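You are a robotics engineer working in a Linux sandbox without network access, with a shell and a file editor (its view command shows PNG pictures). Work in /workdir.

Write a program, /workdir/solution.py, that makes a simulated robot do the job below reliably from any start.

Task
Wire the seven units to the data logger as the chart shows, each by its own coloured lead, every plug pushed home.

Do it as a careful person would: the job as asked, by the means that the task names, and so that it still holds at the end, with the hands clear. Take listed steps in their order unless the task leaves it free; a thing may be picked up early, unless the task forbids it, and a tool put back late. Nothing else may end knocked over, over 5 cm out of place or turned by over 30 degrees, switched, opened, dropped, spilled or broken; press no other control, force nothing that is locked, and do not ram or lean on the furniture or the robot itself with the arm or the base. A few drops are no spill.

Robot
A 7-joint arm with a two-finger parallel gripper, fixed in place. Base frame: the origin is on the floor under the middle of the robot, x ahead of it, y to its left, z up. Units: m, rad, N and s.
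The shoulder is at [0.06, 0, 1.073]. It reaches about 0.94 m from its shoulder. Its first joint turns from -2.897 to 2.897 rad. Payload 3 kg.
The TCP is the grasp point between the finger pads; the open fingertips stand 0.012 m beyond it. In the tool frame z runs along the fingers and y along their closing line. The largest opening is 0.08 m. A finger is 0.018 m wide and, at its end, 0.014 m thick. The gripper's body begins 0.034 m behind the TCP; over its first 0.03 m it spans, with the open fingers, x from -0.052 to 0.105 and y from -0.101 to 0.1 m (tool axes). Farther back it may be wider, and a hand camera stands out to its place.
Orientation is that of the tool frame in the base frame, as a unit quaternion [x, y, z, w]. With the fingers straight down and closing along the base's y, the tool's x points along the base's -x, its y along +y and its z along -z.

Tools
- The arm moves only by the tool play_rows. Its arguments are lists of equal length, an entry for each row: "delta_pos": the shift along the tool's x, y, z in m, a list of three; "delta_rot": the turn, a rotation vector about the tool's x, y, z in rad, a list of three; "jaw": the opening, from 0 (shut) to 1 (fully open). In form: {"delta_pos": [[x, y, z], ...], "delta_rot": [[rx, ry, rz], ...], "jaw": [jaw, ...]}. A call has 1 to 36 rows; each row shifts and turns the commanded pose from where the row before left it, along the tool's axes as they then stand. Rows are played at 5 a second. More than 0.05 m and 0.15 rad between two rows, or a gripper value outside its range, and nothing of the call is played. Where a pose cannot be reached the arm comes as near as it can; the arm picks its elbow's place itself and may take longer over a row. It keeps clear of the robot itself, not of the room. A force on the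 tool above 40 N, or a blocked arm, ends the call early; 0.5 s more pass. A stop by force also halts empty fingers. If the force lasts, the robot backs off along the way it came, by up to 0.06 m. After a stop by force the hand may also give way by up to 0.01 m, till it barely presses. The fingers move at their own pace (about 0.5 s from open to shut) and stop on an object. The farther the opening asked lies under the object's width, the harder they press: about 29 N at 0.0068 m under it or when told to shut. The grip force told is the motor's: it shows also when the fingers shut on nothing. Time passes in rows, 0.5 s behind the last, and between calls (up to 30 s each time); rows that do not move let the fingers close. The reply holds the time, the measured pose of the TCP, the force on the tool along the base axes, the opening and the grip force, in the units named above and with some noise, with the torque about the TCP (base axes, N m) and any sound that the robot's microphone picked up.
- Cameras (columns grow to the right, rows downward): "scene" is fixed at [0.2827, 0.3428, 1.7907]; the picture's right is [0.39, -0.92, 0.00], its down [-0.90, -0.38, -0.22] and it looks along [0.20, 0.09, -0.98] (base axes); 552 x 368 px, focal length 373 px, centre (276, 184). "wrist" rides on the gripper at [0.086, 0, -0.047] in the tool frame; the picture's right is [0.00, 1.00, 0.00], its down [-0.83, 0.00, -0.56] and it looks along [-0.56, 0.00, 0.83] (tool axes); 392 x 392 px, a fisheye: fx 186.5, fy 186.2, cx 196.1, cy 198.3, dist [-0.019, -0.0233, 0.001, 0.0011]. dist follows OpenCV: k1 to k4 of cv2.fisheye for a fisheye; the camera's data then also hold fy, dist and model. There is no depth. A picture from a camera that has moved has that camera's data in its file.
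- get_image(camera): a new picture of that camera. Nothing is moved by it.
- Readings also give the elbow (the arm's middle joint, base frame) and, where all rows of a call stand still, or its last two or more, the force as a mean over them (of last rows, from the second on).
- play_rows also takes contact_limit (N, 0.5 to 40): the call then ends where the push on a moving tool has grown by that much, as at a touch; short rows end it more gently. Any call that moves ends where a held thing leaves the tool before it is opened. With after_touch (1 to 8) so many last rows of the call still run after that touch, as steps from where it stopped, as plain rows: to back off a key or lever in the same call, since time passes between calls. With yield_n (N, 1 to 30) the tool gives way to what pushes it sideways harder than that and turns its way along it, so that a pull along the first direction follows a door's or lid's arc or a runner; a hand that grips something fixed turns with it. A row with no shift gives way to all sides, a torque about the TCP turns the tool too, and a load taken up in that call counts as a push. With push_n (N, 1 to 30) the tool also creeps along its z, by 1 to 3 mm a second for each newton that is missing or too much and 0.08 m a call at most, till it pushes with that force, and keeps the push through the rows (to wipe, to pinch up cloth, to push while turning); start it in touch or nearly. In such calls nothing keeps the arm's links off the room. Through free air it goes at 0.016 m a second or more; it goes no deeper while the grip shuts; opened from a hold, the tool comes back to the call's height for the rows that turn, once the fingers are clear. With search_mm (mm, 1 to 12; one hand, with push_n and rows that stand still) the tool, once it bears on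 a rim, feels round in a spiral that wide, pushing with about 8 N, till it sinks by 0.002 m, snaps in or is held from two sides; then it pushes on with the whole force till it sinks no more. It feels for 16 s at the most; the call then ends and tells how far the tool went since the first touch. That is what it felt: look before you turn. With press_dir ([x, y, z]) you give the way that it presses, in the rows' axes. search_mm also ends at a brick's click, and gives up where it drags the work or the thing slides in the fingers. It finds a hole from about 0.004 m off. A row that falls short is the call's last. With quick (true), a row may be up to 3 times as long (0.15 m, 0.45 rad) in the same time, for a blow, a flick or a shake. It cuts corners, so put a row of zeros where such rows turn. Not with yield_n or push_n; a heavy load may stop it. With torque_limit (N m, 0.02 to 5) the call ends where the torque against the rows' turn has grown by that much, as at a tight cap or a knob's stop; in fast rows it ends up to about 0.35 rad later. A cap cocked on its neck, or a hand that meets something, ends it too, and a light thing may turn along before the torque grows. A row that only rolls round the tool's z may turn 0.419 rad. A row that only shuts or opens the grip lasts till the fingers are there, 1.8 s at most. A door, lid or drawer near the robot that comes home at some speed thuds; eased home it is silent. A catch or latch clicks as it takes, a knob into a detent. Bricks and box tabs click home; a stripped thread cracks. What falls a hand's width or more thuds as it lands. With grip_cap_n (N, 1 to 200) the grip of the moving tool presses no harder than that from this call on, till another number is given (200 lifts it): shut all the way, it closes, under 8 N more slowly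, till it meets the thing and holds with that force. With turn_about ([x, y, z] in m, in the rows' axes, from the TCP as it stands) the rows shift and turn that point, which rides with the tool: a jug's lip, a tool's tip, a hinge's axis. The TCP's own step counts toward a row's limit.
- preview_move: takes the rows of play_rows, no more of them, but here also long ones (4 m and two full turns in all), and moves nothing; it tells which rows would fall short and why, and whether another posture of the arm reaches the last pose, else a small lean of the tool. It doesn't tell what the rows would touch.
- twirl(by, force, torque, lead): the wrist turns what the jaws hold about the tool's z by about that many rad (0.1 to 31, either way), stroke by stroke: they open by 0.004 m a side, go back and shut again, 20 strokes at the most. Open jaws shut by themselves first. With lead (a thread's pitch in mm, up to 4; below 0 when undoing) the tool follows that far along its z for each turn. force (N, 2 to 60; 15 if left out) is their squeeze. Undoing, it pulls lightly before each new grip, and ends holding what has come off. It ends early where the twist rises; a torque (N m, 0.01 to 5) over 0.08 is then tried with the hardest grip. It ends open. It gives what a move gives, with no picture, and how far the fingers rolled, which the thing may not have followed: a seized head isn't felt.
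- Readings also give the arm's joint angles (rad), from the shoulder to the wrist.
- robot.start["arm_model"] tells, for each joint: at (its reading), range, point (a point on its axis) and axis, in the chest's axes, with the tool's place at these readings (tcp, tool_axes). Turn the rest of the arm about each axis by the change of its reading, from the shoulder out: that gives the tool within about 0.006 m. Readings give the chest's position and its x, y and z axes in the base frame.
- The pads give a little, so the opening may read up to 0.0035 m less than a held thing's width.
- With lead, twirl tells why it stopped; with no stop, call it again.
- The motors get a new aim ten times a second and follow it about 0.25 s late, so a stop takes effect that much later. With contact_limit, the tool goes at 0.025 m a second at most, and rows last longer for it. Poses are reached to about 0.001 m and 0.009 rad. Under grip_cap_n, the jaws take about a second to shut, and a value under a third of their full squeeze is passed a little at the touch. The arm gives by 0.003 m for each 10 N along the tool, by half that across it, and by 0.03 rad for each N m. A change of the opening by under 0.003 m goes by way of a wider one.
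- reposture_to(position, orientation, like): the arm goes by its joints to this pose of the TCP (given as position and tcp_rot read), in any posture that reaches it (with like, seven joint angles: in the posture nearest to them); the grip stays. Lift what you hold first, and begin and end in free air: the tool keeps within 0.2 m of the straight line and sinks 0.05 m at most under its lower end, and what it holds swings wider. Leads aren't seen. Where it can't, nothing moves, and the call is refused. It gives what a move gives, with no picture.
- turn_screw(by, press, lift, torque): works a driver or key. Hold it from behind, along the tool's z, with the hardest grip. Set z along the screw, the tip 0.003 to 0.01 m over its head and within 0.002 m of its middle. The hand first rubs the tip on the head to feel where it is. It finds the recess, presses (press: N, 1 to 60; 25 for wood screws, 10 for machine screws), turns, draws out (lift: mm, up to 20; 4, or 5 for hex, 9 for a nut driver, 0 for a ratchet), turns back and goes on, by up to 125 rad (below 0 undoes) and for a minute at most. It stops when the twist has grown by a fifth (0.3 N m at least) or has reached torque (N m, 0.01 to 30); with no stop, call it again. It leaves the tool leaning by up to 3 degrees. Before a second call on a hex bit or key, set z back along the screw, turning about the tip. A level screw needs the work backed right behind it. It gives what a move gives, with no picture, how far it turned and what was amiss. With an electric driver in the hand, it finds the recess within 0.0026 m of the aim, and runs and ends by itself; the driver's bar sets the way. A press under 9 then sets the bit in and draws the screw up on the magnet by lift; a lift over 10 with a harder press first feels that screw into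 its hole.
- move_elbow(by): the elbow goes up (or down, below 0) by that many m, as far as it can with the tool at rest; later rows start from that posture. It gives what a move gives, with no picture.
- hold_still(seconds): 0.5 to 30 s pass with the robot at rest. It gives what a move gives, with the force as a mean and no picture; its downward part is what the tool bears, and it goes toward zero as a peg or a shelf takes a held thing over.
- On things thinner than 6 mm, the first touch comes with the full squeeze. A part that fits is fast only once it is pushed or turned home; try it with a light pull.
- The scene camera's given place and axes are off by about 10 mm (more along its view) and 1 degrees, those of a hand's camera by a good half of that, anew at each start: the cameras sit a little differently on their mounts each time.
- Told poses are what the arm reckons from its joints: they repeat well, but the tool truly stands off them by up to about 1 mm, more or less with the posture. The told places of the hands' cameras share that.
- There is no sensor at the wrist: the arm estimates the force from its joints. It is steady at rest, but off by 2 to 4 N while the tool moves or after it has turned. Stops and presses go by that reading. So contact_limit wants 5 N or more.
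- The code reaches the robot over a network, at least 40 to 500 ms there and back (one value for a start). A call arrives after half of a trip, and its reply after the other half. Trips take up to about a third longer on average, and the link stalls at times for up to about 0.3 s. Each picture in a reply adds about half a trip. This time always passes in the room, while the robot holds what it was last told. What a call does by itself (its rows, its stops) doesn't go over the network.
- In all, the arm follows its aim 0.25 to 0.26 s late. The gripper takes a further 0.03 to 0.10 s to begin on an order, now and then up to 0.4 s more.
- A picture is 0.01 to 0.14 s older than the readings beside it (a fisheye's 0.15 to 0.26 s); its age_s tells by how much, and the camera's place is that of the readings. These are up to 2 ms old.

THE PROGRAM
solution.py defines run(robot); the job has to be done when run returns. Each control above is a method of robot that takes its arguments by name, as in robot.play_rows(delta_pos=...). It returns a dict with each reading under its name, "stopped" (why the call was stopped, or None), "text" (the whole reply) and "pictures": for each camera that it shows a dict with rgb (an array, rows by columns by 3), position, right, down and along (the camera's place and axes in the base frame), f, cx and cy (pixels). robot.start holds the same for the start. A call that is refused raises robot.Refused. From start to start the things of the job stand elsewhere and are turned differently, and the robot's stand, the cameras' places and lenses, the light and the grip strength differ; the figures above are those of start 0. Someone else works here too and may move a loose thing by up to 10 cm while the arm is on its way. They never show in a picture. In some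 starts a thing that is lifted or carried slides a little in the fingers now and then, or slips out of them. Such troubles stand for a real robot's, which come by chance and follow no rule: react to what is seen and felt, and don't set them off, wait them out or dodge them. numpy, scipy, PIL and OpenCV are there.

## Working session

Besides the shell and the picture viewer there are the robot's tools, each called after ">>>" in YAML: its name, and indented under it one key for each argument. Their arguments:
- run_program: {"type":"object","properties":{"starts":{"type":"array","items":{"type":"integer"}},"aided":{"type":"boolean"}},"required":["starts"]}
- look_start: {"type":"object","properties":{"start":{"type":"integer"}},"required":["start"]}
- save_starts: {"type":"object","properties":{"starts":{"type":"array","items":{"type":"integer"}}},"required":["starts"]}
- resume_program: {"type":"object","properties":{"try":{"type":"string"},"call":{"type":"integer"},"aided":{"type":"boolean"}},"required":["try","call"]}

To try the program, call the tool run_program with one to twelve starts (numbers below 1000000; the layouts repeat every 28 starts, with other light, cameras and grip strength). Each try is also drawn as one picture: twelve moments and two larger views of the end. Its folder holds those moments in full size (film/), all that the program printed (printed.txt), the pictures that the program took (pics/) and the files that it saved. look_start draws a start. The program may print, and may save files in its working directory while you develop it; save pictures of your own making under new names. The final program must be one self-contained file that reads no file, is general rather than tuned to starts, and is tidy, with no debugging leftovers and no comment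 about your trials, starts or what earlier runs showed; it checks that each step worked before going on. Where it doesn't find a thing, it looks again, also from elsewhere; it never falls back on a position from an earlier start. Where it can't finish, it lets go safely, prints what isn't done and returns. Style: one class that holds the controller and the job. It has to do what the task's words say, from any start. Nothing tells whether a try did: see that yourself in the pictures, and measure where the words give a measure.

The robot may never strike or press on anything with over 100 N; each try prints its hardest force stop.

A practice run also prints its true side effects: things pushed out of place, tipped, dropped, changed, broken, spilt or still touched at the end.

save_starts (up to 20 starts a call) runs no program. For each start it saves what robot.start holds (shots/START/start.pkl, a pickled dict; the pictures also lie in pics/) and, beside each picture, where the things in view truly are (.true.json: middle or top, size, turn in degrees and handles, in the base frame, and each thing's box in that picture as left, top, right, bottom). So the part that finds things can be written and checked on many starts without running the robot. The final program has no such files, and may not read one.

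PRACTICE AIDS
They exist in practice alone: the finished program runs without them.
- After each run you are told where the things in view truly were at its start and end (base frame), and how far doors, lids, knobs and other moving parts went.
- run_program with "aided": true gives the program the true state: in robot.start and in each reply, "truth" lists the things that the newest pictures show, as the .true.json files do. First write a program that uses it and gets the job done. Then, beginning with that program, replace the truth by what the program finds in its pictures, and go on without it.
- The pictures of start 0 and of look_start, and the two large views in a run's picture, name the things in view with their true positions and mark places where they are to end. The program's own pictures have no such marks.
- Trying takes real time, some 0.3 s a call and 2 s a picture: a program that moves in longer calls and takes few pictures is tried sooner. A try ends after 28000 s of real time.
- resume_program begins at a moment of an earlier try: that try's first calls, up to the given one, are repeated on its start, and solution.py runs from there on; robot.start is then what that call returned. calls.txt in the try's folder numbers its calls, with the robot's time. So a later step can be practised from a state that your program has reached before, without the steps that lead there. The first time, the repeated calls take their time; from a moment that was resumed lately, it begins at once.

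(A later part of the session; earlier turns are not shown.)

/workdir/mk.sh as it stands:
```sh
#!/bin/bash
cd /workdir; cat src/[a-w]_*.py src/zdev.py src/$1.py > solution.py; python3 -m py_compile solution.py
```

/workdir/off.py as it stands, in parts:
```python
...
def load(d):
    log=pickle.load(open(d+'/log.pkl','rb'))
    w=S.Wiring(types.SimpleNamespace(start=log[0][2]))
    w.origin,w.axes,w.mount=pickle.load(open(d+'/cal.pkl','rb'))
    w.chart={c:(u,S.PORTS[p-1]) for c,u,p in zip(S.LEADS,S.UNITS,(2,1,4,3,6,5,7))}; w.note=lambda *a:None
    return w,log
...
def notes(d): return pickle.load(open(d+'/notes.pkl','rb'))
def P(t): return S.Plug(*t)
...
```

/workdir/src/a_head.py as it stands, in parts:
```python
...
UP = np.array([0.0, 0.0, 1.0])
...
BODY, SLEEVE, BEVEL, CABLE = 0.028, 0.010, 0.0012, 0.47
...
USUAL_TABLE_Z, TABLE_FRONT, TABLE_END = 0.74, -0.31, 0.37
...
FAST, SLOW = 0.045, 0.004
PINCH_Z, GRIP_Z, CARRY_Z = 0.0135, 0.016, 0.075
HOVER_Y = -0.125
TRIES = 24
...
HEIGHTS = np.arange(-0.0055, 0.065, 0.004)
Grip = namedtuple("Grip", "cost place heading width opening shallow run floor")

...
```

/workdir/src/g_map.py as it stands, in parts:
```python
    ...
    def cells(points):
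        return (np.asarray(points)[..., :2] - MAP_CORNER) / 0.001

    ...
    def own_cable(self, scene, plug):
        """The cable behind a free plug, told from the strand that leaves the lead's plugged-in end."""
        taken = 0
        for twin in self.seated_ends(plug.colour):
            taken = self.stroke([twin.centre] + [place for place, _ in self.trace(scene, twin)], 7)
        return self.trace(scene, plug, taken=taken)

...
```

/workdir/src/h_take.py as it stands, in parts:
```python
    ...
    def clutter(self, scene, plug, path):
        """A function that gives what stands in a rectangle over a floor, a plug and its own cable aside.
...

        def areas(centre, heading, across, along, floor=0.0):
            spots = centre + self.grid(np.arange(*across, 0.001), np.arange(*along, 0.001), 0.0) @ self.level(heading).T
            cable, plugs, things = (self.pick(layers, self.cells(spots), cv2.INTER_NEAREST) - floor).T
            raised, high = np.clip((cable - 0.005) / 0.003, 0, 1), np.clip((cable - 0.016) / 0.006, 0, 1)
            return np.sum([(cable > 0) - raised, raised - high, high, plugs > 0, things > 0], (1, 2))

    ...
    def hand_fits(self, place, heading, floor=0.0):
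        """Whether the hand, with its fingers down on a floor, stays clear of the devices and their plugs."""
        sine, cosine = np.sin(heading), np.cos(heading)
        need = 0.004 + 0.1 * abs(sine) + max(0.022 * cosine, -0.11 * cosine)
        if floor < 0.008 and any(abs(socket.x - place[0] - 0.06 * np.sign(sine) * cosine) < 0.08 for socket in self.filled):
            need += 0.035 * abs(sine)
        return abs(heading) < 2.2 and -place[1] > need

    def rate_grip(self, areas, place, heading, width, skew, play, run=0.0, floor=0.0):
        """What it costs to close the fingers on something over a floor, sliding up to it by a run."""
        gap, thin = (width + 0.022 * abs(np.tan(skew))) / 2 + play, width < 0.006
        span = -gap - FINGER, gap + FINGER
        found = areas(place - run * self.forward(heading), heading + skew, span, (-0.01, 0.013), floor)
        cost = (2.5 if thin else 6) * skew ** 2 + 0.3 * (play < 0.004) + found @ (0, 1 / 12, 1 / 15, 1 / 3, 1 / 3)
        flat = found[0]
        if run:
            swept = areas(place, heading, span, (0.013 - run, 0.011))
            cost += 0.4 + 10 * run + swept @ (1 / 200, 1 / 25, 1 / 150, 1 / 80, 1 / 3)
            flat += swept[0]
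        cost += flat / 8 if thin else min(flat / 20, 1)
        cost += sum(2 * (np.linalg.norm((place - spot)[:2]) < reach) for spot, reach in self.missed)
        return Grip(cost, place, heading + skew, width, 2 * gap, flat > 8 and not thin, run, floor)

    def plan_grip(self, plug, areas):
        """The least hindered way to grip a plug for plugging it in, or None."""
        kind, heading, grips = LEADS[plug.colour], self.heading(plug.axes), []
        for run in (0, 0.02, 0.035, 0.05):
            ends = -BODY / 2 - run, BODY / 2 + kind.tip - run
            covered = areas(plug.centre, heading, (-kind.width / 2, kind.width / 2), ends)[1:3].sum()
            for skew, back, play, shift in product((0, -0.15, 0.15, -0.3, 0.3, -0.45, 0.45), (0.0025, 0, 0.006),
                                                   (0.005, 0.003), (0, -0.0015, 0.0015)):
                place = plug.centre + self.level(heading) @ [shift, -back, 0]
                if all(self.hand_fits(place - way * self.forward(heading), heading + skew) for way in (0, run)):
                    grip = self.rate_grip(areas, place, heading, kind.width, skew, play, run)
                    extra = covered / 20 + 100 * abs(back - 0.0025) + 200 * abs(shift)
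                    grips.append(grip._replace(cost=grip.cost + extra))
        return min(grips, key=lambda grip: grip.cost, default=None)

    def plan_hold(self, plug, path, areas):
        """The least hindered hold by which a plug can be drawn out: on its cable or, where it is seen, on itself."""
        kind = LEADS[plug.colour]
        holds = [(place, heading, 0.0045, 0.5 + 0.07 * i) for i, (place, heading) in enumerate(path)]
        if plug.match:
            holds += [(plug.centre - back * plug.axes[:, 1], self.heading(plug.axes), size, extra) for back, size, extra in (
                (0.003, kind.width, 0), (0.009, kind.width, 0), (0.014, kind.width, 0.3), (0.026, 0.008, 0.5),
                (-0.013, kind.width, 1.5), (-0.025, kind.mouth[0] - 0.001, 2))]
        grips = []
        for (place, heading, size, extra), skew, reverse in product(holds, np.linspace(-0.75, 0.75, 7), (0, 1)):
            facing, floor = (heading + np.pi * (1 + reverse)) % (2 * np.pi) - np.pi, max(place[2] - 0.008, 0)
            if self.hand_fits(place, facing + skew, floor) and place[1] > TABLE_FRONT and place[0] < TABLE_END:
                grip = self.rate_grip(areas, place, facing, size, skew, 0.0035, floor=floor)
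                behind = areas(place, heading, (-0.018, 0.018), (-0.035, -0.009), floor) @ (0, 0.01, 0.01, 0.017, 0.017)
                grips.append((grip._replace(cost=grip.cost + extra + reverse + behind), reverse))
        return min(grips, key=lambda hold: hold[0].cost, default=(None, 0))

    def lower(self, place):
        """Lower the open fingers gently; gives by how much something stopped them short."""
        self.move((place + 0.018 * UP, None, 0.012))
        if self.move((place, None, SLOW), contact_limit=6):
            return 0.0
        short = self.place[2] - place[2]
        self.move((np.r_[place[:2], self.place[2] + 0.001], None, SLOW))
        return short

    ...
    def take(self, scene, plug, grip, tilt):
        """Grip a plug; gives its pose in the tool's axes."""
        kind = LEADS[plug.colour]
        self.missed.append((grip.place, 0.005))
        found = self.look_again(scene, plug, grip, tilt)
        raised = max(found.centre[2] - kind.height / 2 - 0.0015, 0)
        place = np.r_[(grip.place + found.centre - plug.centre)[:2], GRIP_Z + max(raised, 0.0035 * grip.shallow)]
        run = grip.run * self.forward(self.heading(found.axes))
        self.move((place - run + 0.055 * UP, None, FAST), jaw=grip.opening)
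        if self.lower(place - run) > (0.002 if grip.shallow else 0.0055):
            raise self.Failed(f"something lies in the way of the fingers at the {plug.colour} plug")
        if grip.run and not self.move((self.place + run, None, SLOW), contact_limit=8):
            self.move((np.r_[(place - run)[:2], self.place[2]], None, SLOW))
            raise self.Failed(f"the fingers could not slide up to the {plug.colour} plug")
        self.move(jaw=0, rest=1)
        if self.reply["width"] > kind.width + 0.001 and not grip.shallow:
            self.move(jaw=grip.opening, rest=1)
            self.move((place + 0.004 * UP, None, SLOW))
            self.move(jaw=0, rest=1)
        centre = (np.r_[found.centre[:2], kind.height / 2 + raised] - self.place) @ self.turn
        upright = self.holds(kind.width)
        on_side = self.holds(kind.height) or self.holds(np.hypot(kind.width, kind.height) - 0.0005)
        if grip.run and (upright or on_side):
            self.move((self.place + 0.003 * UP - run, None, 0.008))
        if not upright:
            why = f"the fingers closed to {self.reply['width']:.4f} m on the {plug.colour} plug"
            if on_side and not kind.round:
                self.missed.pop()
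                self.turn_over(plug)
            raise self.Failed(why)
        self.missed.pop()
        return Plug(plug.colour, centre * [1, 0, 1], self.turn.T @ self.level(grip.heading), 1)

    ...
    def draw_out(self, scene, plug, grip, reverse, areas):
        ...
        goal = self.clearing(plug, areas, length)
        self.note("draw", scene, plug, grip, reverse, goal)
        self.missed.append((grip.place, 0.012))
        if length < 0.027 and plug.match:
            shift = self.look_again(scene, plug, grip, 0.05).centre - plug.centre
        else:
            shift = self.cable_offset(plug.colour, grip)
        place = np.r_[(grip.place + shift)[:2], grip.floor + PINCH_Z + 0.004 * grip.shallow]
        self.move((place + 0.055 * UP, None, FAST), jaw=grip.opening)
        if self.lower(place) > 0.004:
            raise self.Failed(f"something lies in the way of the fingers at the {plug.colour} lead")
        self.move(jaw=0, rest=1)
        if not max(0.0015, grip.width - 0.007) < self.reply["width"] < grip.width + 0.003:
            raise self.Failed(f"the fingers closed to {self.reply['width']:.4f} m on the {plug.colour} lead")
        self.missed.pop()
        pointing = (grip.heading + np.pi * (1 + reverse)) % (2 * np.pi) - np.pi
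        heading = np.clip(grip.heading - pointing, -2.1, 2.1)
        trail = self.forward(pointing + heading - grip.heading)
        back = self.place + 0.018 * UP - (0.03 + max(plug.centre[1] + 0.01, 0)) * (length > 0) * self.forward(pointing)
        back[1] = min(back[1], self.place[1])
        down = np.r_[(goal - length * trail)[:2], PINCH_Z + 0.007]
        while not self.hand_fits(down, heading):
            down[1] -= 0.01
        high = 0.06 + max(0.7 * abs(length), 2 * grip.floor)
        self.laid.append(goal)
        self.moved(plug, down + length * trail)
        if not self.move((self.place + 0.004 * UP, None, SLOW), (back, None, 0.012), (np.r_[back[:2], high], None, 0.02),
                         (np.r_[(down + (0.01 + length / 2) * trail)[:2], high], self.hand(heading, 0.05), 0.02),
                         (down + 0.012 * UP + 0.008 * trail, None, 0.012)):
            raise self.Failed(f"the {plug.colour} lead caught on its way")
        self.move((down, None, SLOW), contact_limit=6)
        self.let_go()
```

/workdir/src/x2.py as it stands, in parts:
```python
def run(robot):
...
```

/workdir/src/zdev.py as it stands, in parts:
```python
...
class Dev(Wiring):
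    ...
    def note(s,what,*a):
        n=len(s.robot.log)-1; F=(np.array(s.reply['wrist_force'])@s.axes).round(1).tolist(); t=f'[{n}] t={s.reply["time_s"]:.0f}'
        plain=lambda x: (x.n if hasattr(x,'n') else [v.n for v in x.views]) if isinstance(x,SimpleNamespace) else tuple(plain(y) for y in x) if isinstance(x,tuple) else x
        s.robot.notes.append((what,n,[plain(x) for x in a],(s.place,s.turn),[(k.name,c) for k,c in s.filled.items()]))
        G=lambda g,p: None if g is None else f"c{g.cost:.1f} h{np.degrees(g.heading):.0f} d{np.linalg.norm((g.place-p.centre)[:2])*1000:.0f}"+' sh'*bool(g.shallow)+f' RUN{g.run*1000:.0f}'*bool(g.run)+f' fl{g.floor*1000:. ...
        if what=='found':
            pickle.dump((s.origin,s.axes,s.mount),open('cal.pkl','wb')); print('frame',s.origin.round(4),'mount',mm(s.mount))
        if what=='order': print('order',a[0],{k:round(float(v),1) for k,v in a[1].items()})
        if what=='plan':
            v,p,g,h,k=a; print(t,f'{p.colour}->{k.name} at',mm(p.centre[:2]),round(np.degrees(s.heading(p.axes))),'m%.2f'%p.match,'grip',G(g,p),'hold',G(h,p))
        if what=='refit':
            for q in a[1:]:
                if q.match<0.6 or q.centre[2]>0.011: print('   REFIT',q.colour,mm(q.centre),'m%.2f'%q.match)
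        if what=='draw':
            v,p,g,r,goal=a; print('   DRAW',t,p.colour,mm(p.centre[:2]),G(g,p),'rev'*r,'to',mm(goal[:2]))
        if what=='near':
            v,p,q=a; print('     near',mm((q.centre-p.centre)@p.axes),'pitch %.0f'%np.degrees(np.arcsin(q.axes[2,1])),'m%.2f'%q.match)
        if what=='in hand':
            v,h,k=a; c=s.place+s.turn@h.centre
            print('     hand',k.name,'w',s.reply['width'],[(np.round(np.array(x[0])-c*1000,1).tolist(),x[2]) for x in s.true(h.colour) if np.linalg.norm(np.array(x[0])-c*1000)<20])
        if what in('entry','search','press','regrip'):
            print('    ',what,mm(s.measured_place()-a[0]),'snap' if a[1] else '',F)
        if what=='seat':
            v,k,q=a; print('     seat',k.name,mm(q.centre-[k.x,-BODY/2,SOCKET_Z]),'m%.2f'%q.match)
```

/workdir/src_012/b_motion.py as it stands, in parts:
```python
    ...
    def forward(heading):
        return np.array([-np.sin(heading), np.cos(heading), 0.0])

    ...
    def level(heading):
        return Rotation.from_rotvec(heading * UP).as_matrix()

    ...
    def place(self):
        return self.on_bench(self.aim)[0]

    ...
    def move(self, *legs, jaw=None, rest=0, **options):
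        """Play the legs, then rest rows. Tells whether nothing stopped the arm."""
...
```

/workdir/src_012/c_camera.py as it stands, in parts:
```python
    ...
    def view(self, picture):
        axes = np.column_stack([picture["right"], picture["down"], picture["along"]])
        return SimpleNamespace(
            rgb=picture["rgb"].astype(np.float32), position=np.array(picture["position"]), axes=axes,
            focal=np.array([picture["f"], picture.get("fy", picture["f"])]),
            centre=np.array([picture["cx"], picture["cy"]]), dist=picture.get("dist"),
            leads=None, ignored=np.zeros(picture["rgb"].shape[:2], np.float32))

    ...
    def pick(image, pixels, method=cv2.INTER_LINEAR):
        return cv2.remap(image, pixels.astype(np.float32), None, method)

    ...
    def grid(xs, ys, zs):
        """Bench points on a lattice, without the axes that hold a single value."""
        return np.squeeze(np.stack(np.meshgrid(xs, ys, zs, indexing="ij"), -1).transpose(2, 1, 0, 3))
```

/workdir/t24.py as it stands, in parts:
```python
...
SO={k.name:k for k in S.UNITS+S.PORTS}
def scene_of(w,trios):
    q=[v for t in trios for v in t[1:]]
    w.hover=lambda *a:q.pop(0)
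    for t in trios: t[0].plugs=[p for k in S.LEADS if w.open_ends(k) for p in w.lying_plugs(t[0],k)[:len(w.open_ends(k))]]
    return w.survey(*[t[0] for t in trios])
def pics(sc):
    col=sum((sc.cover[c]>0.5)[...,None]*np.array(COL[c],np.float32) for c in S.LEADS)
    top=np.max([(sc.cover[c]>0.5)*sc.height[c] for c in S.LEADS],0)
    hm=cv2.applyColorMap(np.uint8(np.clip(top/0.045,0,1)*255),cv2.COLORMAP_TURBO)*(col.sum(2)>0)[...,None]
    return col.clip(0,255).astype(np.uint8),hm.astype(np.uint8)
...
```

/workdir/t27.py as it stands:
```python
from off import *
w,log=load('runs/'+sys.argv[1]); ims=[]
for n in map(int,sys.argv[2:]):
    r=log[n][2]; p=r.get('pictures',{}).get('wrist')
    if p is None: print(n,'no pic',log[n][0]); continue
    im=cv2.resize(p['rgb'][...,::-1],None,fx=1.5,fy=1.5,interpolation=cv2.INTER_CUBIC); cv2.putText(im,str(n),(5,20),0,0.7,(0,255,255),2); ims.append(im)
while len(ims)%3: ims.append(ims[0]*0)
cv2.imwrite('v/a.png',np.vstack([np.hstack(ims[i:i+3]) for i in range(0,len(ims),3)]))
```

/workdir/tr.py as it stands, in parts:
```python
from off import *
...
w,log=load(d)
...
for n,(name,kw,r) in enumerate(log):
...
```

View /workdir/v/a.png

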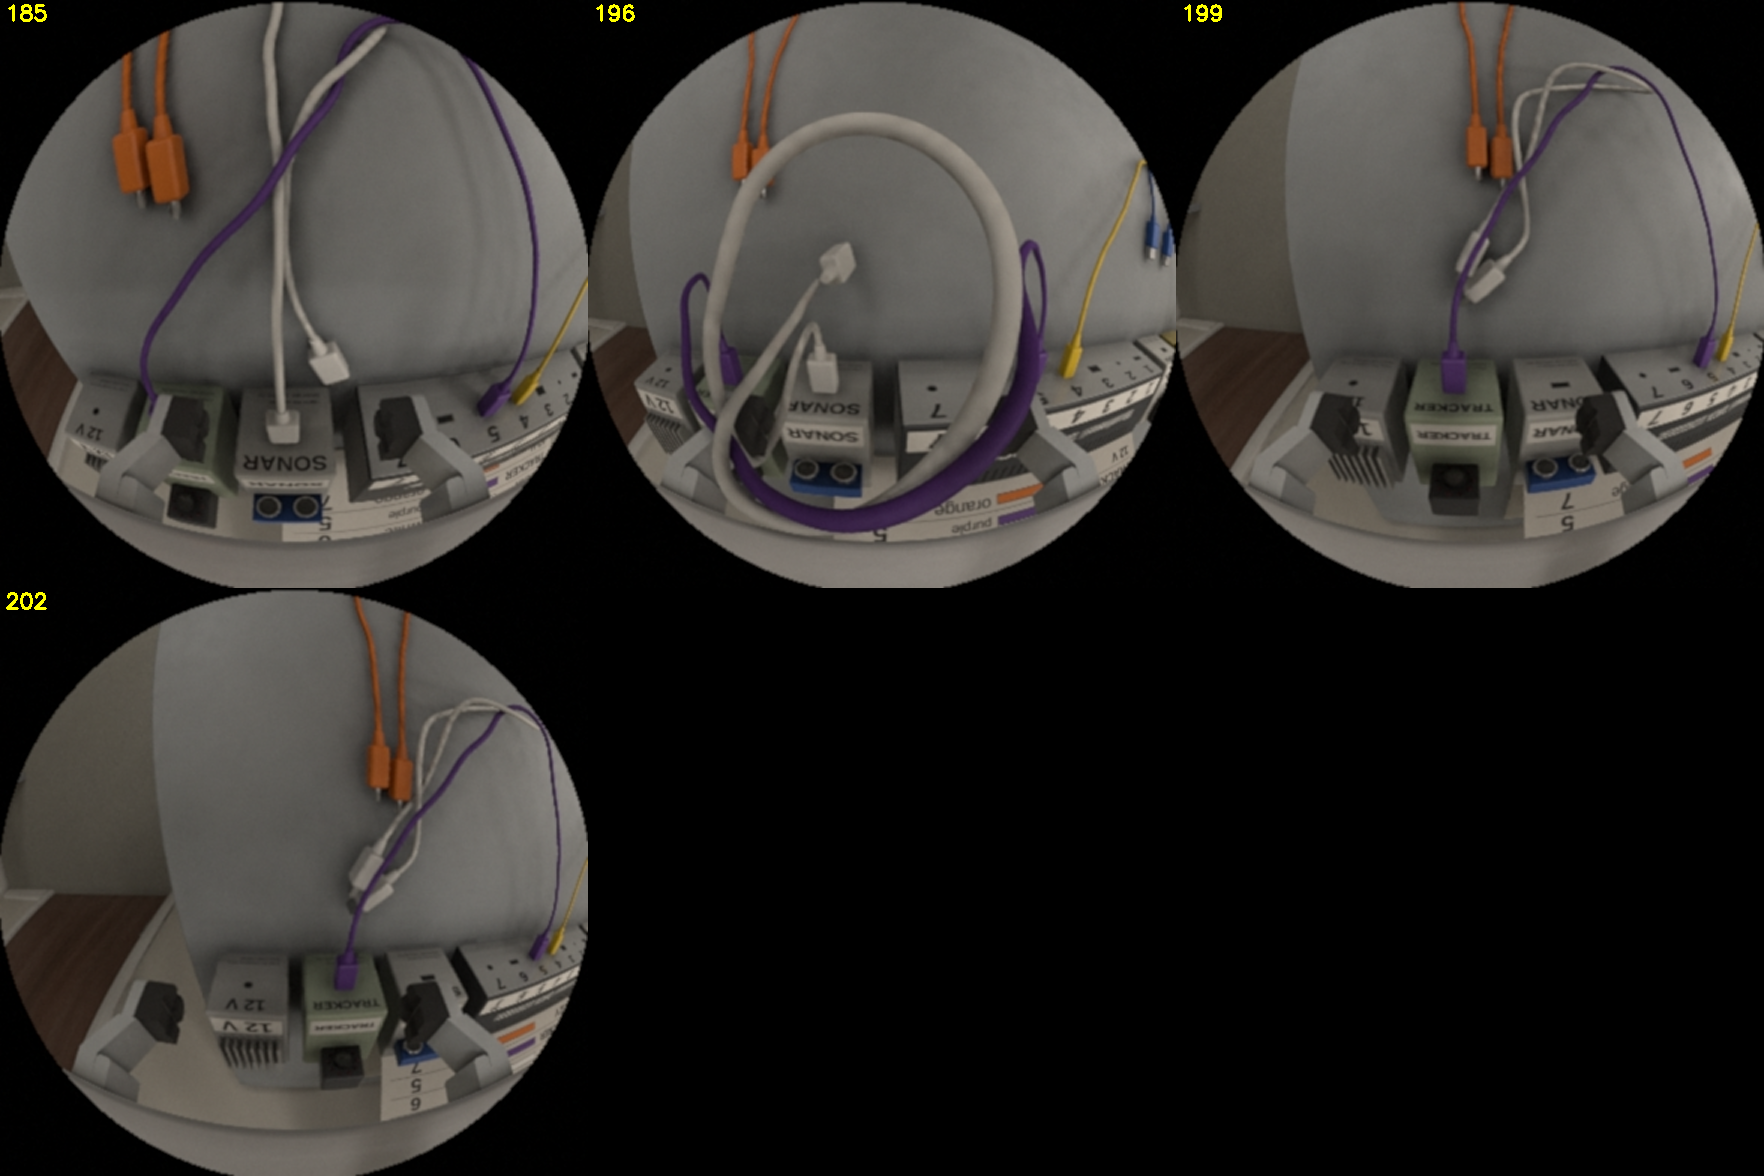

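```bash
cd /workdir && cp -r src src_016 && python3 - <<'E'
import re
p='src/h_take.py'; s=open(p).read()
s=s.replace('''        def areas(centre, heading, across, along, floor=0.0):
            spots = centre + self.grid(np.arange(*across, 0.001), np.arange(*along, 0.001), 0.0) @ self.level(heading).T
            cable, plugs, things = (self.pick(layers, self.cells(spots), cv2.INTER_NEAREST) - floor).T
''','''        def areas(centre, heading, across, along, floor=0.0, headroom=1.0):
            spots = centre + self.grid(np.arange(*across, 0.001), np.arange(*along, 0.001), 0.0) @ self.level(heading).T
            cable, plugs, things = (self.pick(layers, self.cells(spots), cv2.INTER_NEAREST) - floor).T
            cable = cable * (cable < headroom)
''')
s=s.replace('''    def rate_grip(self, areas, place, heading, width, skew, play, run=0.0, floor=0.0):
        """What it costs to close the fingers on something over a floor, sliding up to it by a run."""
''','''    def rate_grip(self, areas, place, heading, width, skew, play, run=0.0, aside=0.0, floor=0.0):
        """What it costs to close the fingers on something over a floor.

        They may slide up to it by a run along its cable, or come in from aside and push high cables away.
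        """
''')
s=s.replace('''        found = areas(place - run * self.forward(heading), heading + skew, span, (-0.01, 0.013), floor)
''','''        found = areas(place - run * self.forward(heading), heading + skew, span, (-0.01, 0.013), floor,
                      HEADROOM if aside else 1)
''')
s=s.replace('''            flat += swept[0]
''','''            flat += swept[0]
        if aside:
            entry = areas(place, heading + skew, np.add(span, aside) + [-0.002, 0.002], (-0.017, 0.013), floor + HEADROOM - 0.005)
            cost += 0.5 + 20 * abs(aside) + entry @ (1 / 15, 1 / 15, 1 / 15, 1 / 3, 1 / 3)
''')
s=s.replace("flat > 8 and not thin, run, floor)","flat > 8 and not thin, run, aside, floor)")
s=s.replace('''        for run in (0, 0.02, 0.035, 0.05):
            ends = -BODY / 2 - run, BODY / 2 + kind.tip - run
            covered = areas(plug.centre, heading, (-kind.width / 2, kind.width / 2), ends)[1:3].sum()
''','''        for run, aside in [(run, 0) for run in (0, 0.02, 0.035, 0.05)] + [(0, aside) for aside in ASIDE]:
            ends = -BODY / 2 - run, BODY / 2 + kind.tip - run
            covered = areas(plug.centre, heading, (-kind.width / 2, kind.width / 2), ends, 0, HEADROOM if aside else 1)[1:3].sum()
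''')
s=s.replace('''                if all(self.hand_fits(place - way * self.forward(heading), heading + skew) for way in (0, run)):
                    grip = self.rate_grip(areas, place, heading, kind.width, skew, play, run)
''','''                entry = place - run * self.forward(heading) + aside * self.level(heading + skew)[:, 0]
                if self.hand_fits(place, heading + skew) and self.hand_fits(entry, heading + skew):
                    grip = self.rate_grip(areas, place, heading, kind.width, skew, play, run, aside)
''')
s=s.replace('''            if self.hand_fits(place, facing + skew, floor) and place[1] > TABLE_FRONT and place[0] < TABLE_END:
                grip = self.rate_grip(areas, place, facing, size, skew, 0.0035, floor=floor)
                behind = areas(place, heading, (-0.018, 0.018), (-0.035, -0.009), floor) @ (0, 0.01, 0.01, 0.017, 0.017)
                grips.append((grip._replace(cost=grip.cost + extra + reverse + behind), reverse))
''','''            if self.hand_fits(place, facing + skew, floor) and place[1] > TABLE_FRONT and place[0] < TABLE_END:
                behind = areas(place, heading, (-0.018, 0.018), (-0.035, -0.009), floor) @ (0, 0.01, 0.01, 0.017, 0.017)
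                high = areas(place, facing + skew, (-0.025, 0.025), (-0.01, 0.013), floor + HEADROOM)[:3].any()
                for aside in [0] + ASIDE * bool(high):
                    if self.hand_fits(place + aside * self.level(facing + skew)[:, 0], facing + skew, floor):
                        grip = self.rate_grip(areas, place, facing, size, skew, 0.0035, 0, aside, floor)
                        grips.append((grip._replace(cost=grip.cost + extra + reverse + behind), reverse))
''')
s=s.replace('''    def lower(self, place):
        """Lower the open fingers gently; gives by how much something stopped them short."""
        self.move((place + 0.018 * UP, None, 0.012))
''','''    def lower(self, place, aside, opening):
        """Lower the open fingers gently, coming in from aside; gives by how much something stopped them short."""
        self.move((place + aside + 0.055 * UP, None, FAST), jaw=opening)
        self.move((place + aside + 0.016 * UP, None, 0.012), *[(place + 0.016 * UP, None, 0.007)] * bool(aside.any()))
''')
s=s.replace('''        self.move((place - run + 0.055 * UP, None, FAST), jaw=grip.opening)
        if self.lower(place - run) > (''','''        aside = grip.aside * self.level(grip.heading)[:, 0]
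        if self.lower(place - run, aside, grip.opening) > (''')
s=s.replace('''        if grip.run and (upright or on_side):
            self.move((self.place + 0.003 * UP - run, None, 0.008))
''','''        if (grip.run or grip.aside) and (upright or on_side):
            self.move((self.place + (0.003 if grip.run else 0.012) * UP - run + aside, None, 0.008))
''')
s=s.replace('''        self.move((place + 0.055 * UP, None, FAST), jaw=grip.opening)
        if self.lower(place) > 0.004:''','''        aside = grip.aside * self.level(grip.heading)[:, 0]
        if self.lower(place, aside, grip.opening) > 0.004:''')
s=s.replace('''        back = self.place + 0.018 * UP - (''','''        back = self.place + aside + 0.018 * UP - (''')
s=s.replace('''(self.place + 0.004 * UP, None, SLOW), (back''','''(self.place + aside + 0.004 * UP, None, 0.007), (back''')
open(p,'w').write(s)
p='src/a_head.py'; s=open(p).read()
s=s.replace('shallow run floor','shallow run aside floor').replace('HOVER_Y = ','HEADROOM, ASIDE = 0.02, [-0.04, -0.03, -0.02, -0.01, 0.01, 0.02, 0.03, 0.04]\nHOVER_Y = ')
open(p,'w').write(s)
p='src/zdev.py'; s=open(p).read()
s=s.replace("*bool(g.run)+","*bool(g.run)+f' AS{g.aside*1000:.0f}'*bool(g.aside)+")
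open(p,'w').write(s)
E
./mk.sh x2; cat t25.py; cat > t28.py <<'E'
from t24 import *
G=lambda g,p: None if g is None else f"c{g.cost:.1f} h{np.degrees(g.heading):.0f} d{np.linalg.norm((g.place-p.centre)[:2])*1000:.0f}"+' sh'*bool(g.shallow)+f' RUN{g.run*1000:.0f}'*bool(g.run)+f' AS{g.aside*1000:.0f}'*bool(g.aside)+f' fl{g.floor*1000:.0f}'*bool(g.floor>0.001)
out=[]
for s in sys.argv[1:]:
    w,log=load('runs/'+s); N=notes('runs/'+s); last=None
    for what,n,args,pose,fl in N:
        if what!='plan': continue
        p=P(args[1])
        if (args[2] and args[2][0]<2.5) or not p.match: continue
        w.filled={SO[k]:c for k,c in fl}
        for c in S.LEADS:
            ks=[k for k,cc in w.filled.items() if cc==c]
            w.chart[c]=tuple(ks+[k for k in w.chart[c] if k not in ks and (k in S.UNITS)!=any((q in S.UNITS) for q in ks) ])[:2] if ks else w.chart[c]
        if last!=n:
            vs=[w.view(log[k][2]['pictures']['wrist']) for k in args[0]]; sc=scene_of(w,[vs[i:i+3] for i in range(0,len(vs),3)]); last=n
        small=types.SimpleNamespace(cover={c:v.astype(np.float16) for c,v in sc.cover.items()},height={c:v.astype(np.float16) for c,v in sc.height.items()},plugs=sc.plugs)
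        out.append((s,n,small,p,dict(w.filled),dict(w.chart),args[2],args[3],args[0]))
import gzip
pickle.dump(out,gzip.open('v/hard_%s.pkl'%sys.argv[1],'wb',compresslevel=1))
E
(python3 t28.py 016_start34 016_start9 016_start11 & python3 t28.py 016_start29 016_start33 016_start35; wait); ls -la v/hard*
```

```text
from t24 import *
def show(w,sc,colour,virtual=False):
    out=[]
    if virtual: L=list(w.loose_ends(sc,colour))
    else: L=[(q,w.own_cable(sc,q)) for q in [w.refit(sc,p,*sc.views[:3]) for p in sc.plugs if p.colour==colour]]
    col,hm=pics(sc)
    for p,path in L:
        t=time.time(); A=w.clutter(sc,p,path); g=w.plan_grip(p,A) if p.match else None; h,rev=w.plan_hold(p,path,A)
        goal=None if h is None else w.clearing(p,A,np.linalg.norm((h.place-p.centre)[:2]))
        Ly=[x.cell_contents for x in A.__closure__ if getattr(x.cell_contents,'dtype',0)==np.float32][0]
        im=cv2.applyColorMap(np.uint8(np.clip(Ly[...,0]/0.03,0,1)*255),cv2.COLORMAP_TURBO)*(Ly[...,:1]>0)
        im[Ly[...,1]>0]=(200,200,200); im[Ly[...,2]>0]=(90,90,90)
        own=(im.sum(2)==0)&(col.sum(2)>0); im[own]=(70,40,70)
        im=cv2.resize(im,None,fx=1.5,fy=1.5,interpolation=cv2.INTER_NEAREST); px=lambda q:(w.cells(q)*1.5).astype(np.int32)
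        for q,c in ((g,(0,255,0)),(h,(255,0,255))):
            if q is None: continue
            for sg in (-1,1):
                R=np.array([[sg*q.opening/2,-.009,0],[sg*(q.opening/2+.014),-.009,0],[sg*(q.opening/2+.014),.009,0],[sg*q.opening/2,.009,0]])@w.level(q.heading).T+q.place
                cv2.polylines(im,[px(R),px(R-q.run*p.axes[:,1])],True,c,1)
        for pt,_ in path: cv2.circle(im,tuple(px(pt).tolist()),1,(255,255,255),-1)
        cv2.circle(im,tuple(px(p.centre).tolist()),4,(255,255,255),-1)
        if goal is not None: cv2.circle(im,tuple(px(goal).tolist()),8,(255,255,255),2)
        x=int(np.clip(px(p.centre)[0],230,1560)); im=im[170:660,x-230:x+230][::-1].copy()
        cv2.putText(im,f"{colour} m{p.match:.2f} z{p.centre[2]*1000:.0f} grip {'-' if g is None else round(float(g.cost),1)} hold {'-' if h is None else round(float(h.cost),1)} r{rev} {time.time()-t:.1f}s",(5,480),0,0.55,(255,255,255),1)
        out.append(im)
    return out
def save(ims,C=4):
    while len(ims)%C: ims.append(ims[0]*0)
    cv2.imwrite('v/a.png',np.vstack([np.hstack(ims[i:i+C]) for i in range(0,len(ims),C)]))
if __name__=='__main__':
    ims=[]
    for s,src,n,jobs in (('013_start7','012_start7',512,[('red',0),('purple',2),('purple',None)]),('014_start1','012_start1',400,[('red',None)]),('015_start4','012_start4',290,[('red',0),('orange',2)])):
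        w,log=load(f'runs/{s}'); N=notes('runs/'+src); fl=[x for x in N if x[1]>=n]; w.filled={SO[k]:x for k,x in (fl[0] if fl else N[-1])[4]}
        g=[w.view(r['pictures']['wrist']) for n,k,r in log if n=='get_image'][:9]; T=[g[0:3],g[3:6],g[6:9]]
        for c,i in jobs: ims+=show(w,scene_of(w,T if i is None else [T[i]]),c,i is None)
    save(ims)
-rw-r--r-- 1 agent agent 3310538 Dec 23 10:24 v/hard_016_start29.pkl
-rw-r--r-- 1 agent agent 6064976 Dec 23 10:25 v/hard_016_start34.pkl
```

```bash
cd /workdir && cat > t29.py <<'E'
from t24 import *
import gzip,glob
G=lambda g,p: None if g is None else f"c{g.cost:.1f} h{np.degrees(g.heading):.0f} d{np.linalg.norm((g.place-p.centre)[:2])*1000:.0f}"+' sh'*bool(g.shallow)+f' RUN{g.run*1000:.0f}'*bool(g.run)+f' AS{g.aside*1000:.0f}'*bool(g.aside)+f' fl{g.floor*1000:.0f}'*bool(g.floor>0.001)
def cases():
    for f in sorted(glob.glob('v/hard_*.pkl')):
        for s,n,sc,p,fl,ch,g0,h0,vs in pickle.load(gzip.open(f)):
            sc=types.SimpleNamespace(cover={c:v.astype(np.float32) for c,v in sc.cover.items()},height={c:v.astype(np.float32) for c,v in sc.height.items()},plugs=sc.plugs)
            yield s,n,sc,p,fl,ch,g0,h0
def tile(w,sc,p,path,A,g,h,label):
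    col,hm=pics(sc)
    Ly=[x.cell_contents for x in A.__closure__ if getattr(x.cell_contents,'dtype',0)==np.float32][0]
    im=cv2.applyColorMap(np.uint8(np.clip(Ly[...,0]/0.04,0,1)*255),cv2.COLORMAP_TURBO)*(Ly[...,:1]>0)
    im[Ly[...,1]>0]=(200,200,200); im[Ly[...,2]>0]=(90,90,90)
    own=(im.sum(2)==0)&(col.sum(2)>0); im[own]=(70,40,70)
    im=cv2.resize(im,None,fx=1.5,fy=1.5,interpolation=cv2.INTER_NEAREST); px=lambda q:(w.cells(q)*1.5).astype(np.int32)
    for q,c in ((g,(0,255,0)),(h,(255,0,255))):
        if q is None or (q is g and g.cost>8): continue
        for sg in (-1,1):
            R=np.array([[sg*q.opening/2,-.009,0],[sg*(q.opening/2+.014),-.009,0],[sg*(q.opening/2+.014),.009,0],[sg*q.opening/2,.009,0]])@w.level(q.heading).T+q.place
            cv2.polylines(im,[px(R)],True,c,1)
            cv2.polylines(im,[px(R-q.run*p.axes[:,1]+q.aside*w.level(q.heading)[:,0])],True,tuple(v//2 for v in c),1)
    for pt,_ in path: cv2.circle(im,tuple(px(pt).tolist()),1,(255,255,255),-1)
    cv2.circle(im,tuple(px(p.centre).tolist()),4,(255,255,255),-1)
    x=int(np.clip(px(p.centre)[0],145,1560)); im=im[340:650,x-145:x+145][::-1].copy()
    cv2.putText(im,label,(3,303),0,0.42,(255,255,255),1); im[:,0]=128; im[0]=128
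    return im
def save(ims,C=6):
    while len(ims)%C: ims.append(ims[0]*0)
    cv2.imwrite('v/a.png',np.vstack([np.hstack(ims[i:i+C]) for i in range(0,len(ims),C)]))
if __name__=='__main__':
    w,_=load('runs/016_start9'); ims=[]
    for s,n,sc,p,fl,ch,g0,h0 in cases():
        if s.endswith('34') and n>800: continue
        w.filled,w.chart=fl,ch; t=time.time()
        path=w.own_cable(sc,p); A=w.clutter(sc,p,path); g=w.plan_grip(p,A); h,r=w.plan_hold(p,path,A)
        ch=(g and g.aside and g.cost<8) or (h and h.aside)
        print(s[9:],n,p.colour,'old %s/%.1f'%(g0 and round(float(g0[0]),1),h0[0]),'| grip',G(g,p),'hold',G(h,p),'%.1fs'%(time.time()-t))
        if ch or (h.cost>4 and (g is None or g.cost>5)): ims.append(tile(w,sc,p,path,A,g,h,f"{s[9:]} {n} {p.colour} g{g.cost if g else 99:.1f} h{h.cost:.1f}"))
    save(ims[:24])
E
python3 t29.py
```

```text
29 266 blue old 17.9/4.2 | grip c17.9 h-14 d6 sh RUN20 hold c4.2 h-11 d32 1.1s
29 266 blue old 29.7/3.1 | grip c29.7 h-10 d6 sh RUN50 hold c3.1 h24 d158 0.8s
29 288 blue old 42.4/9.1 | grip c42.4 h39 d3 sh RUN35 hold c9.1 h-15 d25 1.5s
29 288 blue old 2.7/0.6 | grip c2.7 h79 d6 sh hold c0.6 h96 d14 fl5 0.9s
29 313 blue old 33.5/9.9 | grip c33.5 h21 d6 sh RUN35 hold c9.9 h-7 d25 1.1s
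29 407 red old 19.7/2.5 | grip c19.7 h4 d6 sh RUN20 hold c2.5 h7 d128 0.9s
29 407 red old 17.9/2.7 | grip c17.9 h26 d6 sh RUN50 hold c2.7 h34 d136 1.0s
29 426 red old 12.3/4.3 | grip c12.3 h70 d2 hold c4.3 h-56 d25 0.2s
29 443 red old 4.4/1.9 | grip c4.4 h92 d2 hold c1.9 h69 d88 fl5 0.7s
29 443 red old 11.0/1.6 | grip c11.0 h14 d2 sh hold c1.6 h28 d76 fl6 0.9s
29 462 red old 3.8/1.4 | grip c2.7 h1 d3 AS40 hold c1.2 h4 d52 1.5s
29 487 red old 9.3/1.5 | grip c2.7 h-7 d6 sh AS20 hold c1.5 h-15 d68 1.2s
33 260 green old 2.8/0.8 | grip c2.8 h-4 d6 RUN35 hold c0.8 h-4 d28 1.1s
33 285 green old None/3.1 | grip None hold c3.1 h5 d155 0.6s
33 304 green old 7.8/1.2 | grip c4.7 h-51 d6 sh AS40 hold c1.2 h-11 d43 fl39 0.6s
33 373 white old 8.8/1.5 | grip c8.8 h23 d2 hold c1.5 h8 d64 1.2s
33 398 white old 7.7/2.7 | grip c1.1 h3 d2 AS-30 hold c2.7 h3 d25 1.5s
35 186 green old None/1.5 | grip None hold c1.5 h22 d32 0.4s
35 230 red old 7.0/0.9 | grip c7.0 h-6 d6 RUN35 hold c0.9 h-9 d32 1.1s
35 255 red old 12.5/1.4 | grip c12.5 h-28 d6 RUN50 hold c1.4 h-36 d64 1.3s
35 351 white old 5.4/0.8 | grip c5.4 h-11 d6 RUN20 hold c0.8 h-11 d28 1.0s
35 376 white old 9.2/3.0 | grip c8.8 h67 d0 AS-30 hold c3.0 h67 d150 1.4s
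34 158 white old 20.1/4.2 | grip c20.1 h9 d1 hold c4.2 h-20 d187 0.5s
34 183 white old 120.7/10.2 | grip c118.0 h-1 d1 AS-20 hold c4.3 h19 d48 AS-20 0.4s
34 205 white old 9.9/1.1 | grip c9.9 h-20 d6 RUN50 hold c1.1 h-23 d39 fl3 1.5s
34 236 white old 7.7/3.1 | grip c2.8 h-18 d2 AS-30 hold c1.1 h-26 d39 fl2 0.7s
34 253 white old 8.1/5.0 | grip c4.3 h-20 d6 AS-30 hold c1.0 h-23 d39 fl3 1.6s
34 270 white old 7.5/6.8 | grip c4.0 h-20 d6 AS-30 hold c1.1 h-23 d39 fl4 1.4s
34 297 white old 8.5/3.5 | grip c1.6 h-17 d0 AS-30 hold c3.5 h-94 d139 fl20 1.4s
34 316 white old 15.9/0.9 | grip c15.9 h-31 d6 RUN50 hold c0.9 h-42 d35 fl5 0.8s
34 316 white old 18.6/12.9 | grip c17.5 h-12 d6 AS-40 hold c12.9 h-38 d26 fl3 0.7s
34 435 red old 8.7/2.3 | grip c2.0 h44 d3 AS-10 hold c2.3 h56 d112 fl19 0.9s
34 448 red old 8.3/4.2 | grip c1.8 h45 d3 AS-10 hold c2.2 h53 d108 fl21 0.9s
34 461 red old 8.3/4.6 | grip c1.7 h45 d3 AS-10 hold c3.6 h54 d26 AS-20 0.9s
34 480 red old 16.1/2.9 | grip c16.1 h77 d1 hold c2.9 h51 d25 1.3s
34 480 red old 10.4/2.1 | grip c10.4 h58 d6 RUN35 hold c2.1 h55 d100 1.5s
34 540 red old None/2.8 | grip None hold c2.8 h-31 d74 fl17 0.7s
34 540 red old 5.2/2.5 | grip c5.2 h23 d3 RUN20 hold c2.5 h-0 d67 fl15 0.7s
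34 562 red old 11.8/0.9 | grip c5.1 h25 d6 AS-40 hold c0.9 h42 d35 fl19 0.2s
34 562 red old 5.8/0.8 | grip c5.8 h117 d6 sh RUN35 hold c0.8 h117 d28 0.9s
34 584 red old 11.1/3.2 | grip c11.1 h109 d6 sh RUN35 hold c3.2 h-56 d44 0.6s
34 619 orange old 10.3/1.9 | grip c10.3 h-1 d6 sh RUN50 hold c1.9 h-1 d88 1.1s
34 638 orange old 6.4/2.0 | grip c6.4 h-6 d6 RUN20 hold c2.0 h-9 d28 1.8s
34 670 orange old 8.0/1.4 | grip c8.0 h-7 d6 RUN20 hold c1.4 h-7 d28 1.8s
34 687 orange old 5.2/0.7 | grip c5.2 h32 d6 RUN35 hold c0.7 h32 d14 1.3s
34 731 white old 8.6/1.9 | grip c1.0 h-2 d2 AS-20 hold c1.9 h-39 d89 fl15 0.9s
34 753 white old 12.0/0.9 | grip c12.0 h-47 d6 RUN20 hold c0.9 h-67 d31 fl23 0.6s
34 786 white old None/0.9 | grip None hold c0.9 h-73 d30 fl27 0.5s
9 158 white old None/1.0 | grip None hold c1.0 h-1 d28 0.3s
9 183 white old None/1.2 | grip None hold c1.2 h1 d48 0.4s
9 277 red old None/6.7 | grip None hold c3.9 h32 d52 AS-30 0.3s
9 302 red old None/3.5 | grip None hold c3.5 h-48 d157 0.6s
9 324 red old 8.6/0.9 | grip c8.6 h-56 d3 sh RUN50 hold c0.9 h-59 d28 0.8s
11 239 yellow old None/6.1 | grip None hold c3.3 h-13 d60 AS-20 fl3 1.0s
11 256 yellow old None/4.7 | grip None hold c2.7 h-15 d60 0.6s
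11 300 purple old None/14.1 | grip None hold c5.7 h-29 d68 AS40 0.4s
11 350 white old 5.9/1.6 | grip c4.9 h6 d6 AS40 hold c1.6 h14 d56 1.0s
11 375 white old 6.8/3.3 | grip c1.5 h4 d2 AS-40 hold c2.4 h13 d36 AS20 1.0s
11 421 green old 10.8/1.2 | grip c10.8 h2 d3 sh RUN50 hold c1.2 h2 d48 1.0s
```

View /workdir/v/a.png

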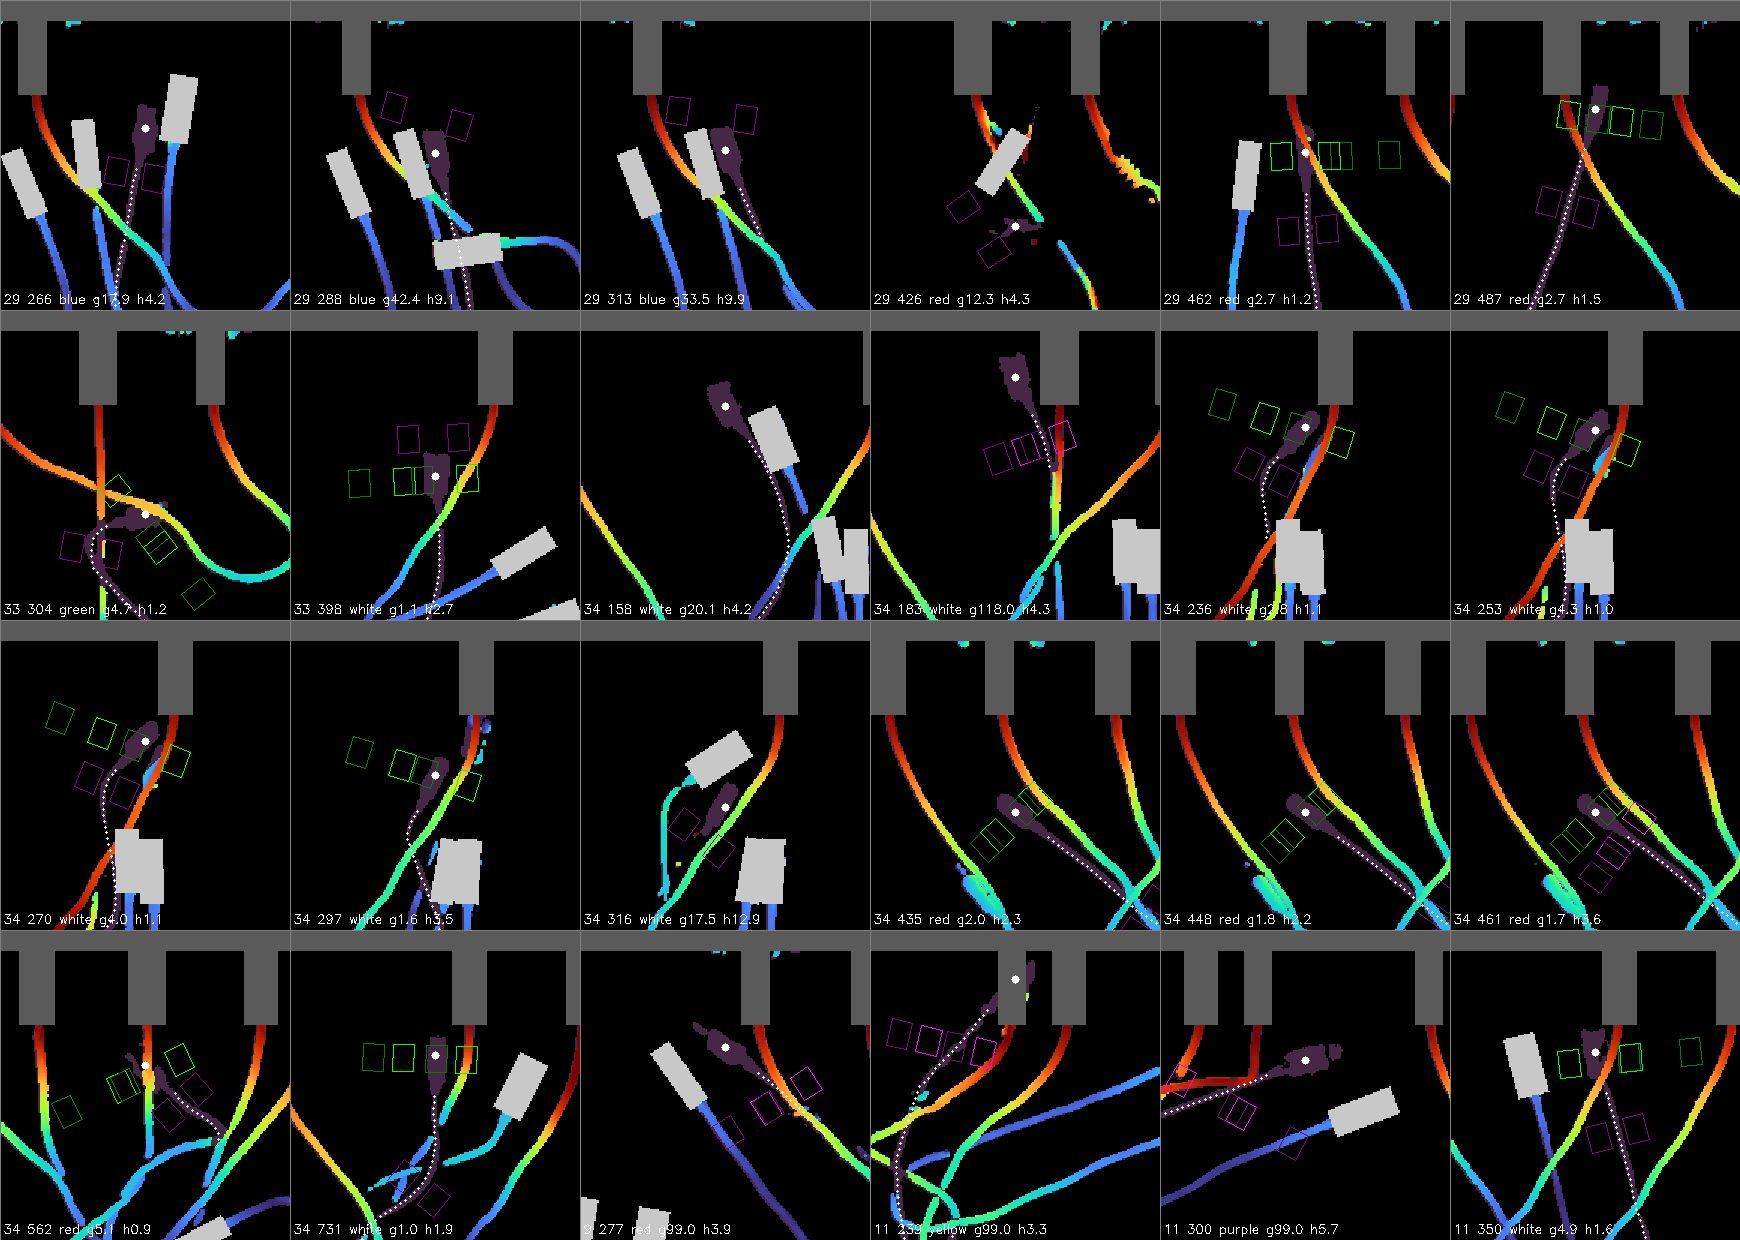

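```bash
cd /workdir && python3 tr.py runs/016_start29 413 428 red | cut -c1-150; python3 t27.py 016_start29 420 423 426
```

```text
413 play [-195, -229, 13] F[-1, 1, 1] w3.2   [('r', [-270, -113, 7], 21, 90), ('r', [-259, -106, 7], 25, 90)]
414 play [-329, -298, 32] F[1, 3, -1] w3.2   [('r', [-282, -156, 7], 155, 90), ('r', [-300, -164, 7], 162, 90)]
415 play [-329, -306, 20] F[1, 0, 1] w3.2   [('r', [-283, -156, 7], 152, 90), ('r', [-302, -170, 7], -172, 90)]
416 play [-329, -306, 20] F[1, -1, 0] w13.2   [('r', [-282, -156, 7], 171, 90), ('r', [-301, -169, 7], 92, 90)]
417 play [-328, -312, 90] F[1, -1, 0] w13.2   [('r', [-282, -156, 7], 161, 90), ('r', [-305, -195, 17], 90, 54)]
419 play [-298, -70, 133] F[0, -3, -1] w80.0   [('r', [-305, -137, 9], -169, 79), ('r', [-314, -97, 27], 141, 39)]
420 get_    [('r', [-305, -137, 9], -169, 79), ('r', [-314, -98, 27], 141, 39)]
422 play [-250, -107, 145] F[0, -2, 1] w80.0   [('r', [-314, -139, 11], 164, 70), ('r', [-251, -93, 26], 128, 17)]
423 get_    [('r', [-314, -139, 11], 164, 70), ('r', [-251, -93, 26], 128, 17)]
425 play [-350, -106, 145] F[2, -3, 0] w80.0   [('r', [-317, -141, 11], 177, 71), ('r', [-291, -98, 24], 162, 30)]
426 get_    [('r', [-317, -141, 11], 177, 71), ('r', [-291, -98, 24], 162, 30)]
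427 play [-333, -139, 80] F[1, 0, 2] w60.0   [('r', [-314, -139, 7], -105, 89), ('r', [-283, -117, 8], -156, 85)]
428 get_    [('r', [-314, -139, 7], -105, 89), ('r', [-283, -117, 8], -156, 85)]
```

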